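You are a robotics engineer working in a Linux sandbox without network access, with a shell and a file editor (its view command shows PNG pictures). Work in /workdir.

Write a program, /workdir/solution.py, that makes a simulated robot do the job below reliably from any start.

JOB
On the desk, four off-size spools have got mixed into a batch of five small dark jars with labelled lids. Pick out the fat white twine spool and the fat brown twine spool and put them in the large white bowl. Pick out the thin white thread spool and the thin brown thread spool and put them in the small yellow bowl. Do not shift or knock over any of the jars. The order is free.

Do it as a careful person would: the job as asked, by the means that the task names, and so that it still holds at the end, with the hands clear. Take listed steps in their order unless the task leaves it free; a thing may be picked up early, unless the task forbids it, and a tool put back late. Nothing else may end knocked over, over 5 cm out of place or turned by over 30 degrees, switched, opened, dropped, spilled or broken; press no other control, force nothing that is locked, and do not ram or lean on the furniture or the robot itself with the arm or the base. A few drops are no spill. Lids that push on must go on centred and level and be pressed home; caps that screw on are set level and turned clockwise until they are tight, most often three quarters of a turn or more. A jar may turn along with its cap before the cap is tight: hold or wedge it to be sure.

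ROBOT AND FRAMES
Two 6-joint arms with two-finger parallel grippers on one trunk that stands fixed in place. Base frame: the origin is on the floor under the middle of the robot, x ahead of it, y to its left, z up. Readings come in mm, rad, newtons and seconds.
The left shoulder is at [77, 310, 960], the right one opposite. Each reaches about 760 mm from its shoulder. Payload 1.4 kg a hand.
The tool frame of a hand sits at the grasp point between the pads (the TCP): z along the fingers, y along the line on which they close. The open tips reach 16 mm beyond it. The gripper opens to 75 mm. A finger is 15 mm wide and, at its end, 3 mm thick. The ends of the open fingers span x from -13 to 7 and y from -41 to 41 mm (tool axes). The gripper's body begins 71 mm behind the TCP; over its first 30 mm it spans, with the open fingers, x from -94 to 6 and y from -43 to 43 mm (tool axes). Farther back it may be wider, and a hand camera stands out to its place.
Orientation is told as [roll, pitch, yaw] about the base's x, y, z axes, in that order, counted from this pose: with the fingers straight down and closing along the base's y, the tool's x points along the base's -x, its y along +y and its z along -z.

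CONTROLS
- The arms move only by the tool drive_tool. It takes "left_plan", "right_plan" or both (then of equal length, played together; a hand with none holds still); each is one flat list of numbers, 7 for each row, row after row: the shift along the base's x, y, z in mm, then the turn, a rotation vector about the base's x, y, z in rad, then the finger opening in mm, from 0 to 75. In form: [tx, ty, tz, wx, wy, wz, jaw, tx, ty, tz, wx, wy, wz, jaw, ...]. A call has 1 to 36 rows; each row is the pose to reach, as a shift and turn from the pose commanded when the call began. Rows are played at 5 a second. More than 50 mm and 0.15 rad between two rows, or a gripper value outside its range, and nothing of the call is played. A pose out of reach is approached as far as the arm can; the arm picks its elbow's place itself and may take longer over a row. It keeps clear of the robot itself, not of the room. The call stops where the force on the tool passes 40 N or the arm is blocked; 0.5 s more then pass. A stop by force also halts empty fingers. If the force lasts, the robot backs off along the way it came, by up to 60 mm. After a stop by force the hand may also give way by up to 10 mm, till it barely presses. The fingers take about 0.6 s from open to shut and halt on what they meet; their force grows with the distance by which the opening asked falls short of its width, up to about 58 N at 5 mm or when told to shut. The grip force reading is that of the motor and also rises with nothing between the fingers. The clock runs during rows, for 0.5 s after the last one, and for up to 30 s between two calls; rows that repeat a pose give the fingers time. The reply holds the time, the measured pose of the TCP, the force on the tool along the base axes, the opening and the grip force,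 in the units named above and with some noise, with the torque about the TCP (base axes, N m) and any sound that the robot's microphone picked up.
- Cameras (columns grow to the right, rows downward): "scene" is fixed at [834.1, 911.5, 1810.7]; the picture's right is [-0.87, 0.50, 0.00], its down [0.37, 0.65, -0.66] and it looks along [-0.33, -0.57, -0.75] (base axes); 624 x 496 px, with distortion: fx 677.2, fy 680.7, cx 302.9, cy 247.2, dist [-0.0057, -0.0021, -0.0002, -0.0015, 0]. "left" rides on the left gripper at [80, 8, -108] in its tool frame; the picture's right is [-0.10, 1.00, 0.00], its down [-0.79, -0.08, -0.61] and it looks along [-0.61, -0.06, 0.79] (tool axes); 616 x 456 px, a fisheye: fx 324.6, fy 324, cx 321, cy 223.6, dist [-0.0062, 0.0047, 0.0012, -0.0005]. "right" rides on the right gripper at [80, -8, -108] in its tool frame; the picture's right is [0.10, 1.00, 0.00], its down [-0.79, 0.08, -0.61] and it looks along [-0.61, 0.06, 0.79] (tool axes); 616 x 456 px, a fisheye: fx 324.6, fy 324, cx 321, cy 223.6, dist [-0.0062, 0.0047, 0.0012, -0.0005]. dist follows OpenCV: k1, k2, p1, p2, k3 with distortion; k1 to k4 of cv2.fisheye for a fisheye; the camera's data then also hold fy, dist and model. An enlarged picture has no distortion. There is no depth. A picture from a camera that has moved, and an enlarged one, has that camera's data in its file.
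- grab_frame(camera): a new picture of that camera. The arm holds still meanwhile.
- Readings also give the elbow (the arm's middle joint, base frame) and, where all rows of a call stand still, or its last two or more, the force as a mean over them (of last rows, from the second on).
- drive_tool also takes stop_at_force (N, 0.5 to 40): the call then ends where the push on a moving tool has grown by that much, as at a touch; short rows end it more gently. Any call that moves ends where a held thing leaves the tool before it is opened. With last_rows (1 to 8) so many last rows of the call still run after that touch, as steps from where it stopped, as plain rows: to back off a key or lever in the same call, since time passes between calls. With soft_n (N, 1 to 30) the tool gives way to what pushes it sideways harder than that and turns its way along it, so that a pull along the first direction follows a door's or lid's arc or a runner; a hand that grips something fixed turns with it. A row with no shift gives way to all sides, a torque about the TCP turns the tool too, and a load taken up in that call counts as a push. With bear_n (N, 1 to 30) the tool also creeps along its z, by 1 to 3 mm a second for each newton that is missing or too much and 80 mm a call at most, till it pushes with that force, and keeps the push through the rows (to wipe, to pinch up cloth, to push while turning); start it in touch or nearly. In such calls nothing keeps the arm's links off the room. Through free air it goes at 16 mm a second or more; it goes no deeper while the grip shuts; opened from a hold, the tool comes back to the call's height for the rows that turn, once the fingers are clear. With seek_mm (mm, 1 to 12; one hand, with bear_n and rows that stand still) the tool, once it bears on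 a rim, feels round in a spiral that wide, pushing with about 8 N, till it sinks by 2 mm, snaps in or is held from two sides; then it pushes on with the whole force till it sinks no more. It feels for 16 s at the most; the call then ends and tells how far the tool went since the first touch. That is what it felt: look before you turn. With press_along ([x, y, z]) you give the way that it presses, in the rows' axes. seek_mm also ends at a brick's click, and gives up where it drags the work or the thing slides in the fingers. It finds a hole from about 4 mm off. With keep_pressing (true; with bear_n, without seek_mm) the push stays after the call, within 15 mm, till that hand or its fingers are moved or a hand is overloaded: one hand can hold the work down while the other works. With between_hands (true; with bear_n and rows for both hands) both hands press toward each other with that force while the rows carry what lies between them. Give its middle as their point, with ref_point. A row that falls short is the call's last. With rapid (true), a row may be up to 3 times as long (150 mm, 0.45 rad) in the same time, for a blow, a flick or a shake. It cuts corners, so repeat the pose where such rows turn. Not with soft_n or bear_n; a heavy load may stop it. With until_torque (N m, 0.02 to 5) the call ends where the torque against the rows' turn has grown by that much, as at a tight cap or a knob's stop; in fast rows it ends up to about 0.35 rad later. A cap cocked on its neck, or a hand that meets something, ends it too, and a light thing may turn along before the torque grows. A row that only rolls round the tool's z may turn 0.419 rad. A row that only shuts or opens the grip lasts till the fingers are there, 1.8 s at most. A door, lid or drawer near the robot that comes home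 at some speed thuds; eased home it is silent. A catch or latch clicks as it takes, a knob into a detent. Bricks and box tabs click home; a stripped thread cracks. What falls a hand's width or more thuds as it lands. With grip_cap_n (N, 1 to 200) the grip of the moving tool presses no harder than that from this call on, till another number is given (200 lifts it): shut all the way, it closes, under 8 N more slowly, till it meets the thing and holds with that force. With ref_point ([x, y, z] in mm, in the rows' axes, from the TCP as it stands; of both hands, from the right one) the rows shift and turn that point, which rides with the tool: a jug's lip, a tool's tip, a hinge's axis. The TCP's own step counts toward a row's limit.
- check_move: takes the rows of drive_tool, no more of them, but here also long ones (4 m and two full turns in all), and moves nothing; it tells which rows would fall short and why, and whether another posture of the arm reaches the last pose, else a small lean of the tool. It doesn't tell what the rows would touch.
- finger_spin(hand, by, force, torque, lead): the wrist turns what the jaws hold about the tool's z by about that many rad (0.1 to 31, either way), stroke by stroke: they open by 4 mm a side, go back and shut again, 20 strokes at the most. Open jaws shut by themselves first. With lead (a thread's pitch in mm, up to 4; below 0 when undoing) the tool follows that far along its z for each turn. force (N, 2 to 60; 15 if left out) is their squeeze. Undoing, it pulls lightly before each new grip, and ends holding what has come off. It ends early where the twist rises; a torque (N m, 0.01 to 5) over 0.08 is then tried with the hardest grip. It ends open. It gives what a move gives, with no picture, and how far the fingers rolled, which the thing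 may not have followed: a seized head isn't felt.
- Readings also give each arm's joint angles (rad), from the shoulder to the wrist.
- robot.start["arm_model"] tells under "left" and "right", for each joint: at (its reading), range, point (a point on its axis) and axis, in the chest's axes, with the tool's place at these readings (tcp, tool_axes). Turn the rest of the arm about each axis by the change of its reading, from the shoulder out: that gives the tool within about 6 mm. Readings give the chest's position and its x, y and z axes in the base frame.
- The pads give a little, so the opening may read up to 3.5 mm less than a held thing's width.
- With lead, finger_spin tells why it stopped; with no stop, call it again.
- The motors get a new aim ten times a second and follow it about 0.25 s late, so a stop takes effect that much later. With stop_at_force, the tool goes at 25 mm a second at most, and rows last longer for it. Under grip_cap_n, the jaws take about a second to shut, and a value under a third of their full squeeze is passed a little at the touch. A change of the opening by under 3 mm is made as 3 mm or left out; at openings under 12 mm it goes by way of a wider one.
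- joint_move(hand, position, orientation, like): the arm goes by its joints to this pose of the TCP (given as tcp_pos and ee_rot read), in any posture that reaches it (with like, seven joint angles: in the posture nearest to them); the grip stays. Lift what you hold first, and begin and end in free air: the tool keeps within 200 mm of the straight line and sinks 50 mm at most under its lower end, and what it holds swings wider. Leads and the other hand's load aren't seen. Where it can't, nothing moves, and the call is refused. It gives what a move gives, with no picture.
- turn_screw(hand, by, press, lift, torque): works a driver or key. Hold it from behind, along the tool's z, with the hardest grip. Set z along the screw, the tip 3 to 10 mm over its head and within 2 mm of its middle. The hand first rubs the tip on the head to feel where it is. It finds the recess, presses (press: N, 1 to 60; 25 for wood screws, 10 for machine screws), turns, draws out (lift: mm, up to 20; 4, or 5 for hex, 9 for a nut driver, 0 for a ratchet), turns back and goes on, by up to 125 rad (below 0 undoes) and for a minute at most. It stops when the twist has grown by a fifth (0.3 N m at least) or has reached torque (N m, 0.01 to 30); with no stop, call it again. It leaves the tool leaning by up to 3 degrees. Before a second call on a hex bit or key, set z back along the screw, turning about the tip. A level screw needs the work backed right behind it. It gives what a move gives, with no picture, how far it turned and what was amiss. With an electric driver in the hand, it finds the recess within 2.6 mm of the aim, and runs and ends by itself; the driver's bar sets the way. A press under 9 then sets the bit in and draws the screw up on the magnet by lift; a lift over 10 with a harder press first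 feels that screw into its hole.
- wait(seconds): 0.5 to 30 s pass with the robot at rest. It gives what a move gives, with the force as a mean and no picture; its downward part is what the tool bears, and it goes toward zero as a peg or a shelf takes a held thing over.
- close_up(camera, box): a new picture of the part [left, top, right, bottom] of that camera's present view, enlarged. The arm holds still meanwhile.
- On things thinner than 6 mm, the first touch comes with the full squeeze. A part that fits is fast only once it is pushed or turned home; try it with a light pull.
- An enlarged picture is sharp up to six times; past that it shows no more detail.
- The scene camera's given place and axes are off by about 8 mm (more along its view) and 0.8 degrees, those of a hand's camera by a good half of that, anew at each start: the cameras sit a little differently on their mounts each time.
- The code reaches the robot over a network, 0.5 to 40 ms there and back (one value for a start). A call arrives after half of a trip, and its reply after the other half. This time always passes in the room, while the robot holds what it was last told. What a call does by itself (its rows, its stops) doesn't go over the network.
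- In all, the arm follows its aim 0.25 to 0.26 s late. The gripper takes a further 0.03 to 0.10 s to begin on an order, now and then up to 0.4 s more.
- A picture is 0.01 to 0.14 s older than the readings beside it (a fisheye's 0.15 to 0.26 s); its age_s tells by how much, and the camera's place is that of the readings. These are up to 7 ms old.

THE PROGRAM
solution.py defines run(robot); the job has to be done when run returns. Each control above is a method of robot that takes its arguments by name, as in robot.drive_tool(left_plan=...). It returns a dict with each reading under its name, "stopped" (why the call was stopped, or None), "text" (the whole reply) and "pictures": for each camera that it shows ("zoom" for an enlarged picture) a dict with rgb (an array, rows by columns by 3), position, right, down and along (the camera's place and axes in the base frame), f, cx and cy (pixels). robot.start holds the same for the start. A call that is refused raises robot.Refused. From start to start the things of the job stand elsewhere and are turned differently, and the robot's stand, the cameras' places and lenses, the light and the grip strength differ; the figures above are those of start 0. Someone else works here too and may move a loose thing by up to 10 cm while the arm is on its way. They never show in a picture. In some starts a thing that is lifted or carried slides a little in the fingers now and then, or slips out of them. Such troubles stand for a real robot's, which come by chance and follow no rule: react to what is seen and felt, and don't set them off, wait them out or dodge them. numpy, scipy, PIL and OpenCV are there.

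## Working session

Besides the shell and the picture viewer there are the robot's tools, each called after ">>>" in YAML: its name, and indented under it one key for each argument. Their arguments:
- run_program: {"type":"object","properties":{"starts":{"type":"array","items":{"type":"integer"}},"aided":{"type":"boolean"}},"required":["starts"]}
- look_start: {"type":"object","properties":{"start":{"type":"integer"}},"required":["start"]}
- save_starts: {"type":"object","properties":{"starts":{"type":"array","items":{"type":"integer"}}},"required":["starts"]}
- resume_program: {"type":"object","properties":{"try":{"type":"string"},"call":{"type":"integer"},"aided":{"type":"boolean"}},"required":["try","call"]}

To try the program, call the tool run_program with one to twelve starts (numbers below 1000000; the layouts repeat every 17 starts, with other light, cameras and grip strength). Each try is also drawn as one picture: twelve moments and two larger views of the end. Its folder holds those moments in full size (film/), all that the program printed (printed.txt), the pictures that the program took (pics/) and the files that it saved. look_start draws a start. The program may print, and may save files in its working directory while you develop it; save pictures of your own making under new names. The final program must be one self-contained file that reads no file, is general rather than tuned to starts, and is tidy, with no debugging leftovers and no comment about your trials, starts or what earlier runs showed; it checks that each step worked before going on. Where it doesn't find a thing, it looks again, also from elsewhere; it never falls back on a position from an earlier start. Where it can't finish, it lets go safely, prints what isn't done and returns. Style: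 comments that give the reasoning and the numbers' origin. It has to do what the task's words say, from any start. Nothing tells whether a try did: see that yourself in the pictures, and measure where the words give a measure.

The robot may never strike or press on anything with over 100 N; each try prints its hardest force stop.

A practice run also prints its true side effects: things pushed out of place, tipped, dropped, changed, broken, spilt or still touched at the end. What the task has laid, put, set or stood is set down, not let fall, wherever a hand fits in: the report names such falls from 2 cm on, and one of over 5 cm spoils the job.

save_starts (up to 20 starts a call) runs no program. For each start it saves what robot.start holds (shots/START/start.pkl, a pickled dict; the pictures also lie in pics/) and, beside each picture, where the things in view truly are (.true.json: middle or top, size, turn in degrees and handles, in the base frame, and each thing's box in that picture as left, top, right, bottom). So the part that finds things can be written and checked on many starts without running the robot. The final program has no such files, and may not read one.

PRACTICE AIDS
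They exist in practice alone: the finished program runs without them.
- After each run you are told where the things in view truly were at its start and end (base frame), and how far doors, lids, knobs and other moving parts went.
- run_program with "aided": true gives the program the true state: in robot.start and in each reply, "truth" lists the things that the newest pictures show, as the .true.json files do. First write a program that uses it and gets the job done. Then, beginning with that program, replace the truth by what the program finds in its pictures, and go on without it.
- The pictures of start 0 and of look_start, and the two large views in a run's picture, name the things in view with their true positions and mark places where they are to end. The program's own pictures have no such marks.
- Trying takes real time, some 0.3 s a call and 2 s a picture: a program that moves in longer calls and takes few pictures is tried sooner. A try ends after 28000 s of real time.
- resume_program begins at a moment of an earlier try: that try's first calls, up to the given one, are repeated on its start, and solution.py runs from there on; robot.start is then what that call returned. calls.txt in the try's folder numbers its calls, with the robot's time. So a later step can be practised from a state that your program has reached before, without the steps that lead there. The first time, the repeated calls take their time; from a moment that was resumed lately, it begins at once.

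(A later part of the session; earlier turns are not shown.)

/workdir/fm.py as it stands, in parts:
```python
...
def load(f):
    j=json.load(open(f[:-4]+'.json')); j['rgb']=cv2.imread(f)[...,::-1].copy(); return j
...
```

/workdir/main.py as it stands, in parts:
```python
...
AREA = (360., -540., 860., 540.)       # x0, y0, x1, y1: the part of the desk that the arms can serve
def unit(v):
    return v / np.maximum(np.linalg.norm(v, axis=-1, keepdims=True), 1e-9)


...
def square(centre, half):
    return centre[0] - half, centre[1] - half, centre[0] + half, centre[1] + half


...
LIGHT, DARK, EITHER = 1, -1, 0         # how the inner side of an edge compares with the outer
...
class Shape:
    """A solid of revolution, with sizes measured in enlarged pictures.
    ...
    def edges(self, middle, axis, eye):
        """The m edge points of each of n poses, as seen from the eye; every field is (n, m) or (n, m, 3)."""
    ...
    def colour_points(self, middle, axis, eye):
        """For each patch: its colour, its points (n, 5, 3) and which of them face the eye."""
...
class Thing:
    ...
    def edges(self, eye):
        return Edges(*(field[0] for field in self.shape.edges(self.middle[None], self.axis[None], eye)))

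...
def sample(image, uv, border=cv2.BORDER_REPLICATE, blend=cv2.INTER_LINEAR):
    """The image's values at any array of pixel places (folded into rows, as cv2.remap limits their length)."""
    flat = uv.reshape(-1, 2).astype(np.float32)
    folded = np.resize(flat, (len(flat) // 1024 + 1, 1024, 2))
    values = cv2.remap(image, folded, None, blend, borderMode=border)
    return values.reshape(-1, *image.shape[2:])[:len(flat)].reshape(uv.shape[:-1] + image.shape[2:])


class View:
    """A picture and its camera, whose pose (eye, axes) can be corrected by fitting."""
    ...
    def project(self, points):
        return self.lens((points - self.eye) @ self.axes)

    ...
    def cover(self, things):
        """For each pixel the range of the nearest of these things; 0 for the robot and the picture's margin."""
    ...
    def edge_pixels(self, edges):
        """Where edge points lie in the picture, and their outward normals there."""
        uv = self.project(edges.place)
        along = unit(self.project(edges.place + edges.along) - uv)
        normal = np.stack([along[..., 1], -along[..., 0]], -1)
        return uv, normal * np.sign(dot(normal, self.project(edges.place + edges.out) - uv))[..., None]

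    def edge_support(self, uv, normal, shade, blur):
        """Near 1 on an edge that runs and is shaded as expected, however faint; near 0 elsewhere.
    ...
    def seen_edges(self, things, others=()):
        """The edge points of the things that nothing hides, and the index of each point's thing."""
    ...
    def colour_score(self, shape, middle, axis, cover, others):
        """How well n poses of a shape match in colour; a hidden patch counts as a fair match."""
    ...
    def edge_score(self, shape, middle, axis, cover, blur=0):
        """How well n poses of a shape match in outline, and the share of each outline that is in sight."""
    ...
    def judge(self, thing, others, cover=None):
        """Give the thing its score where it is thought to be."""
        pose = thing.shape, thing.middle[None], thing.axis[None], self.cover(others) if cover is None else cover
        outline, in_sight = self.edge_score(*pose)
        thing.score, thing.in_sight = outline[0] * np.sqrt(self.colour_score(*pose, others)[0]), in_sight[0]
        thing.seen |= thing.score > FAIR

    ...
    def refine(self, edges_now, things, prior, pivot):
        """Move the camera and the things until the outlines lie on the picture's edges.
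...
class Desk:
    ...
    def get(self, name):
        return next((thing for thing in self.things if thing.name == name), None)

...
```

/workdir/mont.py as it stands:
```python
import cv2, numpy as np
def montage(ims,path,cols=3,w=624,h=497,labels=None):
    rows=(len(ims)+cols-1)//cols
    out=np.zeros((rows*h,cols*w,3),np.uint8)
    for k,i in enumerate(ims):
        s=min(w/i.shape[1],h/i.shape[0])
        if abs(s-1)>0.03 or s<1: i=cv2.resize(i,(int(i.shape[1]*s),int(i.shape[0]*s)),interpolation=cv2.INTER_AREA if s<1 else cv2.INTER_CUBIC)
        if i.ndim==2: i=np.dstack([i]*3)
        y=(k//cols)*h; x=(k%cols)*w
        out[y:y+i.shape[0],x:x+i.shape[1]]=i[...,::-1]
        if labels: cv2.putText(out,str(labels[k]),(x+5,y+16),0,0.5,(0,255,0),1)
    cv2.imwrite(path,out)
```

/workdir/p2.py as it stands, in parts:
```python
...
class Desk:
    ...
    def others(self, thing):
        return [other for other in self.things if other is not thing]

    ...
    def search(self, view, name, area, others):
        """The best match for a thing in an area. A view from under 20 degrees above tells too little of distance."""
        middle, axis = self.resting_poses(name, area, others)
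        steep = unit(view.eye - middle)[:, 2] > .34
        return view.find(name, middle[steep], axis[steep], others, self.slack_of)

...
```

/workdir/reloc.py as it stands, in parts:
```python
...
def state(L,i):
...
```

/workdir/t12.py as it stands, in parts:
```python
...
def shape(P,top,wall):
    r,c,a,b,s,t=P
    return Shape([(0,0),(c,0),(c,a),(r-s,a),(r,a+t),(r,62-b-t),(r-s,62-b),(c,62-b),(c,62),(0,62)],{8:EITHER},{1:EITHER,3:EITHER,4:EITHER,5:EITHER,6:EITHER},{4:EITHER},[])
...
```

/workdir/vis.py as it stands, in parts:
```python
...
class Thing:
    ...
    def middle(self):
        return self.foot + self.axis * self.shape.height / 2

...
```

>>> run_program:
  starts: [203,209,210,211,212,213]
  aided: true

```text
start 203: the program ran to its end; ended at 440 s after 200 calls; force stops 0; side effects: thread was dropped, not set down; thread spool was let fall 9 cm into its place; picture: runs/017_start203/film.png
truly, at the start (base frame, mm): twine spool middle [501.0, 60.0, 822.0], turned 0.0 degrees; bowl middle [557.0, 266.0, 786.0], turned -64.0 degrees; twine spool middle [519.0, -22.0, 822.0], turned 17.0 degrees; thread spool middle [516.0, -95.0, 817.0], turned -14.0 degrees; glazed bowl middle [543.0, -301.0, 786.0], turned 33.0 degrees; thread spool middle [598.0, -123.0, 817.0], turned 1.0 degrees; sequin jar middle [592.0, 1.0, 816.0], turned -60.0 degrees; sequin jar middle [660.0, -120.0, 816.0], turned 0.0 degrees; pocket folder middle [630.0, -50.0, 776.0], turned -91.0 degrees; pocket folder middle [635.0, -25.0, 788.0], turned -83.0 degrees; pocket folder middle [640.0, -35.0, 782.0], turned -87.0 degrees; pocket folder middle [640.0, -55.0, 770.0], turned -85.0 degrees; sequin jar middle [610.0, 65.0, 816.0], turned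 0.0 degrees; pocket folder middle [645.0, -65.0, 764.0], turned -93.0 degrees
truly, at the end (base frame, mm): twine spool middle [534.0, 275.0, 800.0], turned 27.0 degrees; bowl middle [557.0, 266.0, 786.0], turned -64.0 degrees; twine spool middle [582.0, 264.0, 798.0], turned 78.0 degrees; thread spool middle [542.0, -318.0, 793.0], turned -2.0 degrees; glazed bowl middle [543.0, -301.0, 786.0], turned 33.0 degrees; thread spool middle [556.0, -292.0, 793.0], turned 61.0 degrees; sequin jar middle [592.0, 1.0, 816.0], turned -60.0 degrees; floor lamp neck middle [548.0, -551.0, 1210.0], turned to -0.0 degrees (shut -100.0, open 0.0)
truly, parts that move: floor lamp power button slides from 0 (shut) to 2 (open) mm: -0 at the start, -0 to -0 on the way, -0 at the end; floor lamp neck turns from -100 (shut) to 0 (open) degrees: -0 at the start, -0 to -0 on the way, -0 at the end
INJECT {1: (1, 0.8432335886188118), 4: (3, 0.39681534052394185)}
RELAY None
Looking again, as the white twine spool or a neighbour has been moved.
DROP white twine spool [528.7, 35.1, 894.5]
Looking again, as the white twine spool has slipped out of the fingers.
DROP white thread spool [515.2, -274.6, 880.3]
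Looking again, as the white thread spool has slipped out of the fingers.
Done: all four spools have been seen in their bowls.
calls 200 looks 83 real 1277s cpu 228s {'drive_tool': 827, 'grab_frame': 61, 'close_up': 128}

start 209: the program ran to its end; ended at 421 s after 200 calls; force stops 0; side effects: none; picture: runs/017_start209/film.png
truly, at the start (base frame, mm): twine spool middle [501.0, 10.0, 822.0], turned 0.0 degrees; bowl middle [594.0, 195.0, 786.0], turned 98.0 degrees; twine spool middle [533.0, -81.0, 822.0], turned -104.0 degrees; thread spool middle [517.0, -191.0, 817.0], turned -143.0 degrees; glazed bowl middle [576.0, -361.0, 786.0], turned 19.0 degrees; thread spool middle [568.0, -184.0, 817.0], turned -34.0 degrees; sequin jar middle [621.0, -55.0, 816.0], turned 107.0 degrees; sequin jar middle [610.0, 15.0, 816.0], turned 0.0 degrees; sequin jar middle [660.0, -170.0, 816.0], turned 0.0 degrees; pocket folder middle [630.0, -100.0, 776.0], turned -91.0 degrees; pocket folder middle [635.0, -75.0, 788.0], turned -83.0 degrees; pocket folder middle [640.0, -85.0, 782.0], turned -87.0 degrees; pocket folder middle [640.0, -105.0, 770.0], turned -85.0 degrees; pocket folder middle [645.0, -115.0, 764.0], turned -93.0 degrees
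truly, at the end (base frame, mm): twine spool middle [616.0, 191.0, 798.0], turned 42.0 degrees; bowl middle [594.0, 195.0, 786.0], turned 98.0 degrees; twine spool middle [565.0, 198.0, 801.0], turned -80.0 degrees; thread spool middle [576.0, -368.0, 779.0], turned -92.0 degrees; glazed bowl middle [576.0, -361.0, 786.0], turned 19.0 degrees; thread spool middle [579.0, -330.0, 796.0], turned 12.0 degrees; sequin jar middle [621.0, -55.0, 816.0], turned 107.0 degrees; floor lamp neck middle [548.0, -601.0, 1210.0], turned to -0.0 degrees (shut -100.0, open 0.0)
truly, parts that move: floor lamp power button slides from 0 (shut) to 2 (open) mm: -0 at the start, -0 to -0 on the way, -0 at the end; floor lamp neck turns from -100 (shut) to 0 (open) degrees: -0 at the start, -0 to -0 on the way, -0 at the end
INJECT {2: (2, 0.438150933749934), 4: (2, 0.892822170905994)}
RELAY None
Looking again, as the white twine spool or a neighbour has been moved.
DROP brown twine spool [495.7, -54.5, 887.9]
Looking again, as the brown twine spool has slipped out of the fingers.
DROP brown thread spool [527.3, -246.5, 876.5]
Looking again, as the brown thread spool has slipped out of the fingers.
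Done: all four spools have been seen in their bowls.
calls 200 looks 78 real 1341s cpu 204s {'drive_tool': 976, 'grab_frame': 62, 'close_up': 65}

start 210: the program ran to its end; ended at 610 s after 278 calls; force stops 0; side effects: none; picture: runs/017_start210/film.png
truly, at the start (base frame, mm): twine spool middle [551.0, 60.0, 822.0], turned 0.0 degrees; bowl middle [536.0, 315.0, 786.0], turned 40.0 degrees; twine spool middle [557.0, -34.0, 822.0], turned 113.0 degrees; thread spool middle [592.0, -133.0, 817.0], turned 123.0 degrees; glazed bowl middle [534.0, -310.0, 786.0], turned -173.0 degrees; thread spool middle [648.0, -126.0, 817.0], turned -132.0 degrees; sequin jar middle [637.0, -34.0, 816.0], turned -145.0 degrees; sequin jar middle [660.0, 65.0, 816.0], turned 0.0 degrees
truly, at the end (base frame, mm): twine spool middle [555.0, 315.0, 798.0], turned 51.0 degrees; bowl middle [534.0, 314.0, 786.0], turned 40.0 degrees; twine spool middle [510.0, 303.0, 791.0], turned -152.0 degrees; thread spool middle [549.0, -311.0, 793.0], turned 106.0 degrees; glazed bowl middle [534.0, -310.0, 786.0], turned -173.0 degrees; thread spool middle [522.0, -308.0, 793.0], turned -161.0 degrees; sequin jar middle [637.0, -34.0, 816.0], turned -145.0 degrees; floor lamp power button middle [614.0, -560.0, 985.0], slid to -0.0 (shut 0.0, open 2.0); floor lamp neck middle [598.0, -551.0, 1210.0], turned to -0.0 degrees (shut -100.0, open 0.0)
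truly, parts that move: floor lamp power button slides from 0 (shut) to 2 (open) mm: -0 at the start, -0 to -0 on the way, -0 at the end; floor lamp neck turns from -100 (shut) to 0 (open) degrees: -0 at the start, -0 to -0 on the way, -0 at the end
INJECT {1: (1, 0.317014976375318), 4: (2, 0.8067656553768388)}
RELAY white twine spool
DROP white twine spool [534.5, 67.0, 825.0]
Looking again, as the brown twine spool has slipped out of the fingers.
DROP brown twine spool [456.6, 31.3, 873.4]
Looking again, as the brown twine spool has slipped out of the fingers.
Done: all four spools have been seen in their bowls.
calls 278 looks 119 real 1877s cpu 281s {'drive_tool': 1304, 'grab_frame': 88, 'close_up': 177}

start 211: the program ran to its end; ended at 782 s after 277 calls; force stops 0; side effects: thread was dropped, not set down; thread spool was let fall 9 cm into its place; picture: runs/017_start211/film.png
truly, at the start (base frame, mm): twine spool middle [501.0, 10.0, 822.0], turned 0.0 degrees; bowl middle [504.0, 184.0, 786.0], turned 85.0 degrees; twine spool middle [508.0, -87.0, 822.0], turned -132.0 degrees; thread spool middle [538.0, -175.0, 817.0], turned -159.0 degrees; glazed bowl middle [526.0, -361.0, 786.0], turned 62.0 degrees; thread spool middle [587.0, -133.0, 817.0], turned -21.0 degrees; sequin jar middle [588.0, -67.0, 816.0], turned -140.0 degrees; sequin jar middle [660.0, -170.0, 816.0], turned 0.0 degrees; sequin jar middle [610.0, 15.0, 816.0], turned 0.0 degrees; pocket folder middle [630.0, -100.0, 776.0], turned -91.0 degrees; pocket folder middle [635.0, -75.0, 788.0], turned -83.0 degrees; pocket folder middle [640.0, -85.0, 782.0], turned -87.0 degrees; pocket folder middle [640.0, -105.0, 770.0], turned -85.0 degrees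; pocket folder middle [645.0, -115.0, 764.0], turned -93.0 degrees; bead jar middle [690.0, -80.0, 816.0], turned 0.0 degrees; tab box middle [700.0, -295.0, 787.0], turned -80.0 degrees
truly, at the end (base frame, mm): twine spool middle [523.0, 181.0, 798.0], turned 13.0 degrees; bowl middle [504.0, 184.0, 786.0], turned 85.0 degrees; twine spool middle [476.0, 196.0, 801.0], turned -113.0 degrees; thread spool middle [419.0, -316.0, 772.0], turned 80.0 degrees; glazed bowl middle [526.0, -361.0, 786.0], turned 62.0 degrees; thread spool middle [537.0, -366.0, 793.0], turned -46.0 degrees; sequin jar middle [588.0, -67.0, 816.0], turned -140.0 degrees; floor lamp power button middle [564.0, -610.0, 985.0], slid to -0.0 (shut 0.0, open 2.0); floor lamp neck middle [548.0, -601.0, 1210.0], turned to -0.0 degrees (shut -100.0, open 0.0)
truly, parts that move: floor lamp power button slides from 0 (shut) to 2 (open) mm: -0 at the start, -0 to -0 on the way, -0 at the end; floor lamp neck turns from -100 (shut) to 0 (open) degrees: -0 at the start, -0 to -0 on the way, -0 at the end
INJECT {2: (3, 0.8373430632257297), 4: (2, 0.45528069769649926)}
RELAY brown twine spool
DROP brown twine spool [520.9, -28.8, 860.5]
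DROP brown thread spool [539.3, -279.9, 867.8]
Looking again, as the brown thread spool has slipped out of the fingers.
Not done: the brown thread spool is not in the yellow bowl.
calls 277 looks 127 real 2442s cpu 433s {'drive_tool': 1548, 'grab_frame': 90, 'close_up': 340}

start 212: the program ran to its end; ended at 580 s after 263 calls; force stops 0; side effects: none; picture: runs/017_start212/film.png
truly, at the start (base frame, mm): twine spool middle [501.0, 10.0, 822.0], turned 0.0 degrees; bowl middle [500.0, 257.0, 786.0], turned 48.0 degrees; twine spool middle [515.0, -94.0, 822.0], turned -130.0 degrees; thread spool middle [517.0, -181.0, 817.0], turned -59.0 degrees; glazed bowl middle [525.0, -343.0, 786.0], turned 14.0 degrees; thread spool middle [591.0, -133.0, 817.0], turned 22.0 degrees; sequin jar middle [727.0, -150.0, 816.0], turned -30.0 degrees; sequin jar middle [610.0, 15.0, 816.0], turned 0.0 degrees; sequin jar middle [660.0, -170.0, 816.0], turned 0.0 degrees; pocket folder middle [630.0, -100.0, 776.0], turned -91.0 degrees; pocket folder middle [635.0, -75.0, 788.0], turned -83.0 degrees; pocket folder middle [640.0, -85.0, 782.0], turned -87.0 degrees; pocket folder middle [640.0, -105.0, 770.0], turned -85.0 degrees; pocket folder middle [645.0, -115.0, 764.0], turned -93.0 degrees
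truly, at the end (base frame, mm): twine spool middle [476.0, 271.0, 800.0], turned 65.0 degrees; bowl middle [500.0, 257.0, 786.0], turned 48.0 degrees; twine spool middle [523.0, 253.0, 798.0], turned -95.0 degrees; thread spool middle [539.0, -345.0, 793.0], turned -75.0 degrees; glazed bowl middle [523.0, -343.0, 786.0], turned 14.0 degrees; thread spool middle [514.0, -341.0, 781.0], turned -9.0 degrees; sequin jar middle [727.0, -150.0, 816.0], turned -30.0 degrees; floor lamp neck middle [548.0, -601.0, 1210.0], turned to -0.0 degrees (shut -100.0, open 0.0)
truly, parts that move: floor lamp power button slides from 0 (shut) to 2 (open) mm: -0 at the start, -0 to -0 on the way, -0 at the end; floor lamp neck turns from -100 (shut) to 0 (open) degrees: -0 at the start, -0 to -0 on the way, -0 at the end
INJECT {2: (3, 0.42398106334573), 5: (3, 0.8085019984904627)}
RELAY white twine spool
DROP white twine spool [503.4, 123.2, 874.4]
Looking again, as the white twine spool has slipped out of the fingers.
Looking again, as the white thread spool or a neighbour has been moved.
DROP white thread spool [498.2, -305.2, 877.2]
Looking again, as the white thread spool has slipped out of the fingers.
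Looking again, as the white thread spool is not where it was.
Done: all four spools have been seen in their bowls.
calls 263 looks 107 real 1788s cpu 268s {'drive_tool': 1305, 'grab_frame': 84, 'close_up': 99}

start 213: the program ran to its end; ended at 441 s after 203 calls; force stops 0; side effects: none; picture: runs/017_start213/film.png
truly, at the start (base frame, mm): twine spool middle [501.0, 60.0, 822.0], turned 0.0 degrees; bowl middle [485.0, 244.0, 786.0], turned 3.0 degrees; twine spool middle [512.0, -24.0, 822.0], turned 123.0 degrees; thread spool middle [517.0, -107.0, 817.0], turned 122.0 degrees; glazed bowl middle [525.0, -287.0, 786.0], turned 46.0 degrees; thread spool middle [571.0, -129.0, 817.0], turned 111.0 degrees; sequin jar middle [587.0, -51.0, 816.0], turned 14.0 degrees; sequin jar middle [660.0, -120.0, 816.0], turned 0.0 degrees; pocket folder middle [630.0, -50.0, 776.0], turned -91.0 degrees; pocket folder middle [635.0, -25.0, 788.0], turned -83.0 degrees; pocket folder middle [640.0, -35.0, 782.0], turned -87.0 degrees; pocket folder middle [640.0, -55.0, 770.0], turned -85.0 degrees; sequin jar middle [610.0, 65.0, 816.0], turned 0.0 degrees; pocket folder middle [645.0, -65.0, 764.0], turned -93.0 degrees
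truly, at the end (base frame, mm): twine spool middle [505.0, 242.0, 798.0], turned 51.0 degrees; bowl middle [485.0, 244.0, 786.0], turned 3.0 degrees; twine spool middle [455.0, 250.0, 801.0], turned 148.0 degrees; thread spool middle [511.0, -281.0, 793.0], turned 72.0 degrees; glazed bowl middle [525.0, -287.0, 786.0], turned 46.0 degrees; thread spool middle [541.0, -288.0, 793.0], turned 96.0 degrees; sequin jar middle [587.0, -51.0, 816.0], turned 14.0 degrees; floor lamp neck middle [548.0, -551.0, 1210.0], turned to -0.0 degrees (shut -100.0, open 0.0)
truly, parts that move: floor lamp power button slides from 0 (shut) to 2 (open) mm: -0 at the start, -0 to -0 on the way, -0 at the end; floor lamp neck turns from -100 (shut) to 0 (open) degrees: -0 at the start, -0 to -0 on the way, -0 at the end
INJECT {1: (2, 0.3498811650794612), 4: (3, 0.8976016457719886)}
RELAY brown thread spool
DROP white twine spool [506.8, 106.1, 872.8]
Looking again, as the white twine spool has slipped out of the fingers.
DROP brown thread spool [516.7, -7.7, 846.0]
Done: all four spools have been seen in their bowls.
calls 203 looks 77 real 1282s cpu 203s {'drive_tool': 942, 'grab_frame': 64, 'close_up': 39}
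```

```bash
cd /workdir; wc -l p1.py p2.py main.py solution.py
for r in 210 211; do echo == $r; grep -n "GRASP\|SETBACK\|LETGO\|DROP\|RELAY" runs/017_start$r/verbose.txt | cut -c1-190; done
```

```text
   469 p1.py
   876 p2.py
  1345 main.py
  1452 solution.py
  4142 total
== 210
9:RELAY white twine spool
17:GRASP white twine spool [539.3, 68.1, 822.0] [0. 0. 1.] ('tilt', 38.0, 'yaw', 37.5, 'bearing', 37.5, 'open', 73.0, 'room', 12.0) 0.5s
29:DROP white twine spool
54:LETGO gap 1.1
63:GRASP white twine spool [549.8, 49.9, 822.0] [ 0.01 -0.    1.  ] ('tilt', 30.0, 'yaw', -51.0, 'bearing', -27.0, 'open', 73.3, 'room', 12.0) 0.8s
103:LETGO gap 0.1
108:GRASP brown twine spool [545.2, -25.7, 822.0] [-0.  0.  1.] ('tilt', 34.0, 'yaw', -33.9, 'bearing', -33.9, 'open', 73.0, 'room', 12.0) 0.7s
125:SETBACK the brown twine spool has slipped out of the fingers
152:GRASP brown twine spool [459.3, 24.6, 784.0] [ 0.99  0.14 -0.01] ('tilt', 30.0, 'yaw', 7.4, 'bearing', -34.6, 'open', 73.8, 'room', 10.5) 1.1s
169:DROP brown twine spool
170:SETBACK the brown twine spool has slipped out of the fingers
199:GRASP brown thread spool [580.5, -125.0, 817.0] [0. 0. 1.] ('tilt', 30.0, 'yaw', 18.6, 'bearing', 18.6, 'open', 50.6, 'room', 12.0) 0.7s
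231:LETGO gap 0.5
236:GRASP white thread spool [636.6, -116.0, 817.0] [0. 0. 1.] ('tilt', 42.0, 'yaw', 17.7, 'bearing', 17.7, 'open', 50.6, 'room', 12.0) 0.4s
270:LETGO gap -0.2
279:GRASP brown twine spool [449.6, 66.8, 782.9] [0.98 0.2  0.  ] ('tilt', 22.0, 'yaw', 11.1, 'bearing', -30.9, 'open', 73.3, 'room', 10.5) 1.0s
322:LETGO gap 0.8
== 211
9:GRASP white twine spool [504.2, -4.1, 822.0] [-0.  0.  1.] ('tilt', 30.0, 'yaw', -34.4, 'bearing', -34.4, 'open', 73.0, 'room', 12.0) 1.0s
40:LETGO gap -0.0
45:RELAY brown twine spool
54:GRASP brown twine spool [511.2, -103.0, 822.0] [0. 0. 1.] ('tilt', 30.0, 'yaw', 23.6, 'bearing', 23.6, 'open', 73.0, 'room', 12.0) 1.2s
70:DROP brown twine spool
75:LETGO gap -3.2
82:GRASP brown twine spool [520.4, -26.6, 822.4] [0.   0.01 1.  ] ('tilt', 30.0, 'yaw', -35.3, 'bearing', -35.3, 'open', 73.3, 'room', 12.0) 0.9s
120:LETGO gap 1.4
129:GRASP brown thread spool [541.6, -193.8, 817.0] [ 0. -0.  1.] ('tilt', 30.0, 'yaw', 12.4, 'bearing', 12.4, 'open', 50.6, 'room', 12.0) 0.9s
148:DROP brown thread spool
149:SETBACK the brown thread spool has slipped out of the fingers
191:GRASP white thread spool [589.9, -150.0, 817.0] [ 0. -0.  1.] ('tilt', 30.0, 'yaw', 15.8, 'bearing', 15.8, 'open', 50.6, 'room', 12.0) 0.6s
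224:LETGO gap 0.4
```

```bash
cd /workdir; python - <<'E'
import pickle,numpy as np
from main import *
L=pickle.load(open('runs/017_start211/looks.pkl','rb'))
p=np.array([419,-316,772.])
for i,l in enumerate(L):
    if 'brown thread spool' in l['upset'] and l['held']!='brown thread spool':
        v=View(l['pic']); v.eye,v.axes=l['pose']; uv=v.project(p); H,W=l['blind'].shape
        if 0<uv[0]<W and 0<uv[1]<H and not l['blind'][int(uv[1]),int(uv[0])]:
            print(i,l.get('side','scene'),l['ok'],uv.round(),'scale',round(v.f[0]/np.linalg.norm(p-v.eye),2),'steep',unit(v.eye-p)[2].round(2),'roll',l['roll'],l['upset']['brown thread spool'].round())
E
```

```text
43 scene True [386. 149.] scale 1.11 steep 0.75 roll 150.0 [ 540. -280.  876.]
46 scene True [407. 222.] scale 1.17 steep 0.76 roll 150.0 [ 540. -280.  876.]
47 scene True [390. 265.] scale 1.12 steep 0.76 roll 150.0 [ 540. -280.  876.]
48 scene True [263.  99.] scale 0.97 steep 0.76 roll 150.0 [ 540. -280.  876.]
51 scene True [336.  92.] scale 0.97 steep 0.76 roll 150.0 [ 540. -280.  876.]
57 left True [114. 217.] scale 0.61 steep 0.53 roll 150.0 [ 540. -280.  876.]
58 left True [129. 217.] scale 0.62 steep 0.53 roll 150.0 [ 540. -280.  876.]
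61 left True [ 40. 201.] scale 0.54 steep 0.45 roll 150.0 [ 540. -280.  876.]
64 right True [365.  11.] scale 1.18 steep 0.96 roll 150.0 [ 540. -280.  876.]
79 scene True [381. 147.] scale 1.11 steep 0.76 roll 300.0 [ 540. -280.  876.]
82 scene True [402. 218.] scale 1.17 steep 0.76 roll 300.0 [ 540. -280.  876.]
83 scene True [385. 263.] scale 1.12 steep 0.76 roll 300.0 [ 540. -280.  876.]
84 scene True [260.  98.] scale 0.98 steep 0.76 roll 300.0 [ 540. -280.  876.]
87 scene True [333.  91.] scale 0.97 steep 0.76 roll 300.0 [ 540. -280.  876.]
93 left True [113. 218.] scale 0.61 steep 0.52 roll 300.0 [ 540. -280.  876.]
94 left True [129. 220.] scale 0.62 steep 0.53 roll 300.0 [ 540. -280.  876.]
97 left True [ 41. 203.] scale 0.54 steep 0.45 roll 300.0 [ 540. -280.  876.]
100 right True [368.  14.] scale 1.17 steep 0.96 roll 300.0 [ 540. -280.  876.]
103 scene True [380. 146.] scale 1.11 steep 0.76 roll 300.0 [ 540. -280.  876.]
106 scene True [401. 217.] scale 1.17 steep 0.76 roll 300.0 [ 540. -280.  876.]
107 scene True [383. 263.] scale 1.12 steep 0.76 roll 300.0 [ 540. -280.  876.]
108 scene True [259.  97.] scale 0.98 steep 0.76 roll 300.0 [ 540. -280.  876.]
111 scene True [343.  80.] scale 0.94 steep 0.75 roll 300.0 [ 540. -280.  876.]
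117 left True [114. 218.] scale 0.61 steep 0.52 roll 300.0 [ 540. -280.  876.]
118 left True [131. 221.] scale 0.62 steep 0.53 roll 300.0 [ 540. -280.  876.]
121 left True [ 40. 204.] scale 0.54 steep 0.45 roll 300.0 [ 540. -280.  876.]
124 right True [364.  19.] scale 1.17 steep 0.96 roll 300.0 [ 540. -280.  876.]
```

```bash
cd /workdir; python show.py 017_start211 43,46,53,63,64,65 >/dev/null; cat > t33.py <<'E'
from reloc import *
L=pickle.load(open('runs/017_start211/looks.pkl','rb'))
for i in (43,46,47,48,64,79):
    d,v,l=state(L,i); v.eye,v.axes=l['pose']; d.things=[Thing(n,m,a) for n,m,a,s in l['after']]
    for t in d.things: v.judge(t,d.others(t))
    m=d.search(v,'brown thread spool',AREA,d.things); m2=d.search(v,'brown thread spool',square((422,-330),40),d.things)
    print(i,[(x.middle.round(),x.axis.round(2),round(x.score,2)) for x in (m,m2) if x])
E
python t33.py; sed -n 108,126p runs/017_start210/verbose.txt | cut -c1-230
```

```text
43 [(array([ 423., -334.,  773.]), array([-0.98,  0.18, -0.01]), np.float64(0.43)), (array([ 423., -334.,  773.]), array([-0.98,  0.18, -0.01]), np.float64(0.43))]
46 [(array([ 423., -334.,  773.]), array([-0.98,  0.18, -0.01]), np.float64(0.42)), (array([ 423., -334.,  773.]), array([-0.98,  0.18, -0.01]), np.float64(0.42))]
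47 [(array([ 423., -334.,  773.]), array([-0.98,  0.18, -0.01]), np.float64(0.41)), (array([ 423., -334.,  773.]), array([-0.98,  0.18, -0.01]), np.float64(0.41))]
48 [(array([ 423., -333.,  773.]), array([-0.98,  0.18, -0.01]), np.float64(0.43)), (array([ 423., -333.,  773.]), array([-0.98,  0.18, -0.01]), np.float64(0.43))]
64 [(array([ 420., -330.,  774.]), array([-0.98,  0.21,  0.02]), np.float64(0.38)), (array([ 420., -330.,  774.]), array([-0.98,  0.21,  0.02]), np.float64(0.38))]
79 [(array([ 421., -329.,  773.]), array([-0.98,  0.19, -0.01]), np.float64(0.42)), (array([ 420., -331.,  771.]), array([ 0.99, -0.13,  0.05]), np.float64(0.45))]
GRASP brown twine spool [545.2, -25.7, 822.0] [-0.  0.  1.] ('tilt', 34.0, 'yaw', -33.9, 'bearing', -33.9, 'open', 73.0, 'room', 12.0) 0.7s
  #94 l move by [0.0, 0.0, 43.8] to [533.6, 320.1, 911.6] err [0.4, 0.2, 0.9]  lead 9.5 w 63.0 F [-0.2, -0.5, -1.7]  
  #95 l move by [11.2, -346.0, -2.5] to [545.2, -25.7, 910.0] err [2.9, 2.8, 14.4] rot [-0.8, -1.7, 0.7] lead -5.0 w 72.9 F [-6.4, 5.0, -2.4]  
  #96 L29 look ok=True cam [9.9, 19.4, -4.4] [0.6, 0.4, -0.3] ybo84 wbo0 btw78 bth59 j50 j56 j47 wth49 j53 j48 wtw0  1.0s
  #97 l move by [-12.3, -22.1, -22.9] to [545.1, -25.7, 895.9] err [-1.1, -0.1, 0.6] rot [0.2, 0.5, -0.6] lead -5.6 w 72.9 F [-2.0, 2.0, 0.0]  
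  #98 L30 look ok=True cam [-0.0, 1.0, 0.6] [0.1, -0.0, 0.0] ybo82 wbo0 btw68 bth55 j48 j58 j38 wth47 j53 j50 wtw0  0.9s
  #99 l move by [0.9, -0.9, -23.9] to [544.9, -25.6, 873.0] err [-0.3, 0.2, -7.8] rot [0.4, 0.7, -0.3] lead 2.2 w 72.9 F [3.9, -2.8, 0.0]  
  #100 L31 look ok=True cam [-0.4, 0.1, -0.3] [-0.1, -0.0, 0.1] ybo80 wbo0 btw62 bth34 j26 j60 j16 wth32 j37 j45 wtw0  1.5s
  #101 l move by [0.4, -0.5, -16.5] to [544.8, -25.8, 848.5] err [0.4, -0.1, -2.2] rot [0.1, 0.1, 0.0] lead 4.3 w 72.9 F [4.0, -3.0, 0.0]  
  #102 L32 look ok=True cam [0.5, -0.1, 0.1] [0.0, 0.1, 0.1] ybo69 wbo0 btw50 bth21 j24 j52 j4 wth29 j29 j38 wtw0  1.3s
  #103 l move by [-1.0, -0.1, -14.4] to [544.8, -25.9, 832.0] err [-0.0, -0.1, 1.6] rot [0.1, 0.1, 0.1] lead 2.8 w 72.9 F [4.4, -3.2, -0.7]  
  #104 L33 look ok=True cam [-0.1, 0.3, -0.8] [-0.1, -0.3, -0.1] ybo63 wbo0 btw47 bth21 j25 j33 j0 wth23 j23 j18 wtw0  1.2s
  #105 l move   lead 6.6 w 46.1 F [5.9, -3.2, 0.3]  
REST [482.4, 331.6, 806.5] wish [521.6, 319.8, 786.0] tilt 34.0 yaw 2.5 0.7s
  #106 l move by [0.0, 0.0, 71.3] to [543.7, -25.3, 900.9] err [0.8, -0.2, -3.1]  lead 9.7 w 46.1 F [-1.7, 3.1, -2.4]  
  #107 L34 look ok=True cam [-0.2, -0.7, 0.6] [0.3, 0.4, -0.0] ybo84 wbo0 bth48 j41 j58 j55 wth0 j53 j0 wtw0  1.2s
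     load [3.1, 0.0, 7.1] [-0.56  0.01 -0.83] 0.0 at [545.2, -26.7, 889.8] tilt 0.4 TRUE [([557.0, -34.0, 889.0], 0)]
SETBACK the brown twine spool has slipped out of the fingers
  #108 l move by [-50.0, 75.0, 0.0] to [494.0, 49.0, 897.4] err [-0.8, -3.6, 2.7] rot [-0.2, 0.3, -0.3] lead 0.0 w 19.2 F [-6.0, 2.9, -1.5] stopped in row 6 (left hand): the held thing left the tool; the commanded pose is now the 
```

View /workdir/tmp/m.png

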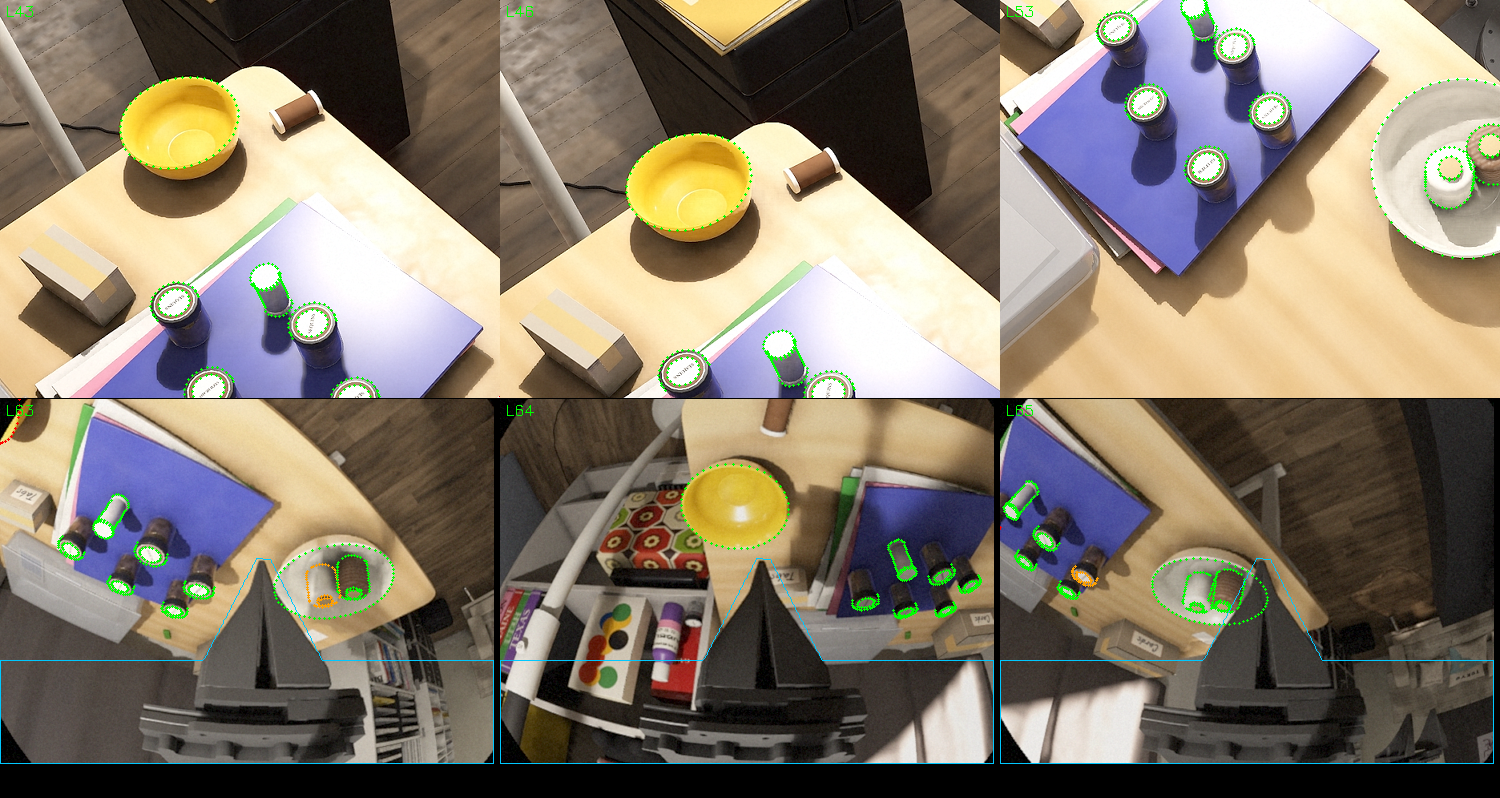

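```bash
cd /workdir; cat t25.py; cat t26.py; cat > t34.py <<'E'
from reloc import *
L=pickle.load(open('runs/017_start211/looks.pkl','rb')); ims=[]
for i in (43,48,64):
    d,v,l=state(L,i); v.eye,v.axes=l['pose']; d.things=[Thing(n,m,a) for n,m,a,s in l['after']]
    t=d.search(v,'brown thread spool',square((422,-330),40),d.things)
    pose=t.shape,t.middle[None],t.axis[None],v.cover(d.things)
    print(i,v.edge_score(*pose),v.colour_score(*pose,d.things))
    for c,p,f in t.shape.colour_points(t.middle[None],t.axis[None],v.eye):
        lab=sample(v.lab,v.project(p))[0]; print('  ',c,f[0].astype(int),np.c_[lab[:,0],100*lab[:,1:]/(lab[:,:1]+16)].round().tolist())
    e=t.edges(v.eye); uv,n=v.edge_pixels(e); s=v.edge_support(uv,n,e.shade,0); c=v.project(t.middle).astype(int); c[1]=max(c[1],50); k=5
    im=cv2.resize(l['pic']['rgb'][c[1]-50:c[1]+50,c[0]-50:c[0]+50],None,fx=k,fy=k,interpolation=cv2.INTER_CUBIC)
    for u,q in zip(uv[e.shown],s[e.shown]): cv2.circle(im,tuple(((u-c+50.5)*k).astype(int).tolist()),3,(0,255,0) if q>.5 else (255,160,0) if q>.2 else (255,0,0),-1)
    ims.append(im)
montage(ims,'tmp/m.png',3,500,500,['']*3)
E
python t34.py
```

```text
from reloc import *
def case(run,ids,name,place):
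    L=pickle.load(open(f'runs/{run}/looks.pkl','rb'))
    for i in ids:
        d,v,l=state(L,i); d.things=[t for t in d.things if t.name!=name]; d.upset[name]=np.array(place,float)
        ok=any(d.register(v,l['pivot'],s) for s in l['spreads']); t0=time.process_time(); [v.judge(t,d.others(t)) for t in d.things]
        m=d.search(v,name,AREA,d.things)
        print(run,i,l.get('side','scene'),ok,name,m and (m.middle.round().tolist(),m.axis.round(2).tolist(),round(float(m.score),2),round(float(m.in_sight),2)),f'{time.process_time()-t0:.0f}s')
case('015_start206',[5,6,7,8,24],'white twine spool',(504,58,857))
case('015_start205',[54,55,57,58],'white twine spool',(470,98,857))
case('015_start203',[42,44,45,46,56,57],'white thread spool',(518,-285,857))
case('014_start115',[34,41,46],'brown thread spool',(461,-238,800))
from reloc import *
import sys
rng=np.random.default_rng(int(sys.argv[1])); res=[]
for f in sorted(glob.glob('runs/01[01]*/looks.pkl'))[int(sys.argv[1])::2]:
    L=pickle.load(open(f,'rb'))
    ids=[i for i,l in enumerate(L) if 'side' not in l][-3:]+[i for i,l in enumerate(L) if l.get('side') and l['position'][2]>940][:2]
    for i in ids:
        d,v,l=state(L,i)
        if not any(d.register(v,l['pivot'],s) for s in l['spreads']) or d.missing(): continue
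        for name in BOWL_FOR:
            if rng.random()<.4: continue
            for t in d.things: v.judge(t,d.others(t))
            b=d.get(BOWL_FOR[name]).middle; start=np.r_[d.folder[0]-(130,0),800]; u=rng.random()
            d.upset={name:start+u*(b-start)}; d.roll=150 if rng.random()<.6 else 300
            m=d.search(v,name,AREA,d.things)
            if m:
                res.append(m.score)
                if m.score>.42: print(f.split('/')[1],i,l.get('side','scene'),name,d.roll,m.middle.round(),m.axis.round(2),round(m.score,2),round(m.in_sight,2),'in bowl' if d.bowl_round(m) else '',flush=True)
print(len(res),np.percentile(res,[50,90,95,99]).round(2))
43 (array([0.49720205]), array([1.])) [0.73376217]
   white [0 0 0 0 0] [[68.0, 10.0, 38.0], [65.0, 10.0, 39.0], [73.0, 7.0, 32.0], [78.0, 7.0, 35.0], [83.0, 7.0, 37.0]]
   dark brown [1 1 1 1 1] [[16.0, 43.0, 53.0], [27.0, 35.0, 49.0], [39.0, 32.0, 51.0], [47.0, 31.0, 49.0], [52.0, 31.0, 49.0]]
   dark brown [1 1 1 1 1] [[17.0, 45.0, 54.0], [26.0, 38.0, 51.0], [40.0, 32.0, 50.0], [48.0, 31.0, 50.0], [53.0, 30.0, 48.0]]
48 (array([0.49497282]), array([1.])) [0.75843936]
   white [0 0 0 0 0] [[75.0, 9.0, 36.0], [68.0, 11.0, 37.0], [79.0, 6.0, 28.0], [77.0, 6.0, 32.0], [81.0, 7.0, 36.0]]
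   dark brown [1 1 1 1 1] [[17.0, 43.0, 55.0], [28.0, 38.0, 52.0], [40.0, 34.0, 50.0], [49.0, 31.0, 49.0], [53.0, 30.0, 49.0]]
   dark brown [1 1 1 1 1] [[16.0, 44.0, 55.0], [27.0, 37.0, 51.0], [41.0, 33.0, 50.0], [49.0, 31.0, 50.0], [54.0, 29.0, 49.0]]
64 (array([0.40477152]), array([0.41428571])) [0.88371074]
   white [0 0 0 0 0] [[35.0, 32.0, 50.0], [37.0, 28.0, 49.0], [32.0, 33.0, 49.0], [19.0, 32.0, 53.0], [28.0, 30.0, 49.0]]
   dark brown [1 1 1 1 1] [[34.0, 31.0, 47.0], [36.0, 30.0, 50.0], [38.0, 28.0, 48.0], [33.0, 30.0, 51.0], [28.0, 31.0, 49.0]]
   dark brown [1 1 1 1 1] [[35.0, 29.0, 49.0], [38.0, 28.0, 48.0], [36.0, 29.0, 48.0], [33.0, 32.0, 47.0], [27.0, 29.0, 51.0]]
```

View /workdir/tmp/m.png

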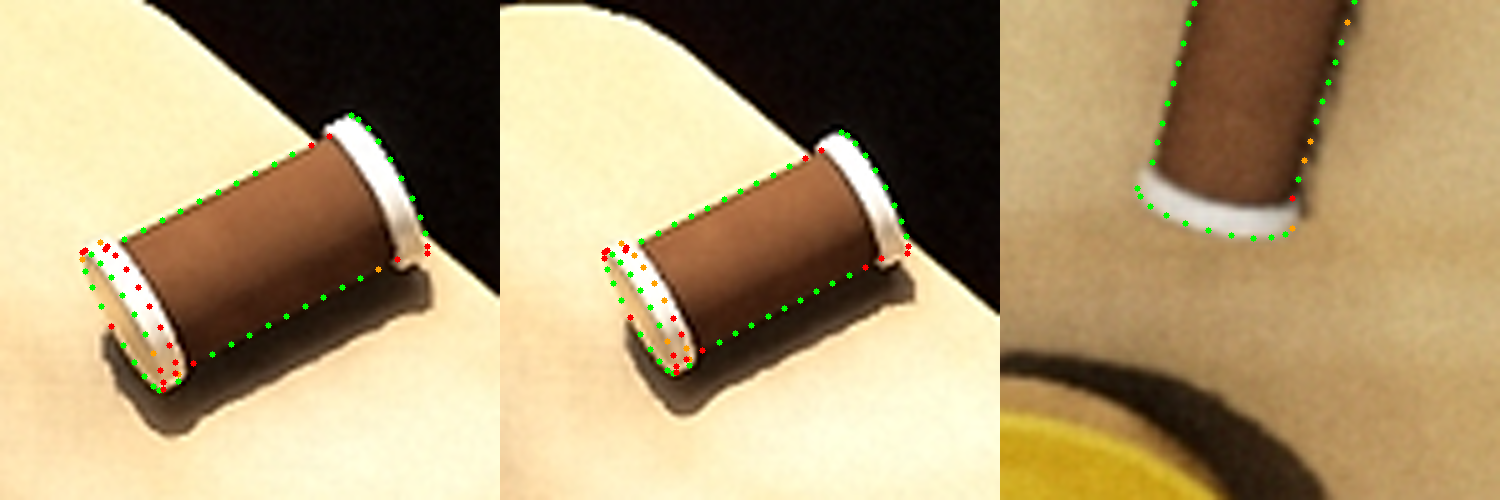

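```bash
cd /workdir; cat > t35.py <<'E'
from reloc import *
def mk(colour,f,r=11.8,lines={6:EITHER}):
    return Shape([(0,0),(13.3,0),(13.3,f),(r,f),(r,52-f),(13.3,52-f),(13.3,52),(0,52)],lines,{1:LIGHT,5:EITHER},{3:EITHER},[('white',6,.5),(colour,3,.35),(colour,3,.7)])
cases=[]
for f in sorted(glob.glob('runs/01[01]*/looks.pkl'))[::2]:
    L=pickle.load(open(f,'rb'))
    for i in [i for i,l in enumerate(L) if l.get('side')!='left' and l['ok']][::3]:
        d,v,l=state(L,i); v.eye,v.axes=l['pose']; T=[Thing(n,m,a) for n,m,a,s in l['after']]
        for t,a in zip(T,l['after']):
            if 'thread' in t.name and a[3]>.35: cases.append((t.name[:5]+(' hand' if 'side' in l else ' scene'),v,t,[o for o in T if o is not t]))
L=pickle.load(open('runs/017_start211/looks.pkl','rb'))
for i in (43,46,48,64):
    d,v,l=state(L,i); v.eye,v.axes=l['pose']; d.things=[Thing(n,m,a) for n,m,a,s in l['after']]
    cases.append(('lying',v,d.search(v,'brown thread spool',square((422,-330),40),d.things),d.things))
kinds=sorted({c[0] for c in cases}); print(kinds,[sum(c[0]==k for c in cases) for k in kinds])
for f,r in ((3,11.8),(3.5,11.8),(4,11.8),(4.5,11.8),(5,11.8),(4,11.3),(4,12.3)):
    S={k:[] for k in kinds}
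    for k,v,t0,O in cases:
        t=copy.copy(t0); t.shape=mk('dark brown',f,r); sl=np.array([3,3,0,0,0,0]) if t.upright else np.array([3,3,3,.1,.1,.1])
        v.refine(lambda: v.seen_edges([t],O),[t],np.diag(np.r_[np.zeros(6),sl]**2.),v.eye)
        S[k].append(v.edge_score(t.shape,t.middle[None],t.axis[None],v.cover(O))[0][0])
    print(f,r,[round(float(np.mean(S[k])),3) for k in kinds],flush=True)
E
time python t35.py
```

```text
['brown hand', 'brown scene', 'lying', 'white hand', 'white scene'] [36, 7, 4, 54, 6]
3 11.8 [0.6, 0.535, 0.477, 0.579, 0.531]
3.5 11.8 [0.626, 0.563, 0.522, 0.592, 0.556]
4 11.8 [0.633, 0.574, 0.549, 0.585, 0.561]
4.5 11.8 [0.626, 0.569, 0.554, 0.572, 0.54]
5 11.8 [0.605, 0.554, 0.554, 0.561, 0.52]
4 11.3 [0.603, 0.545, 0.5, 0.54, 0.531]
4 12.3 [0.605, 0.523, 0.525, 0.585, 0.514]
real	0m25.196s
user	0m24.331s
sys	0m1.042s
```

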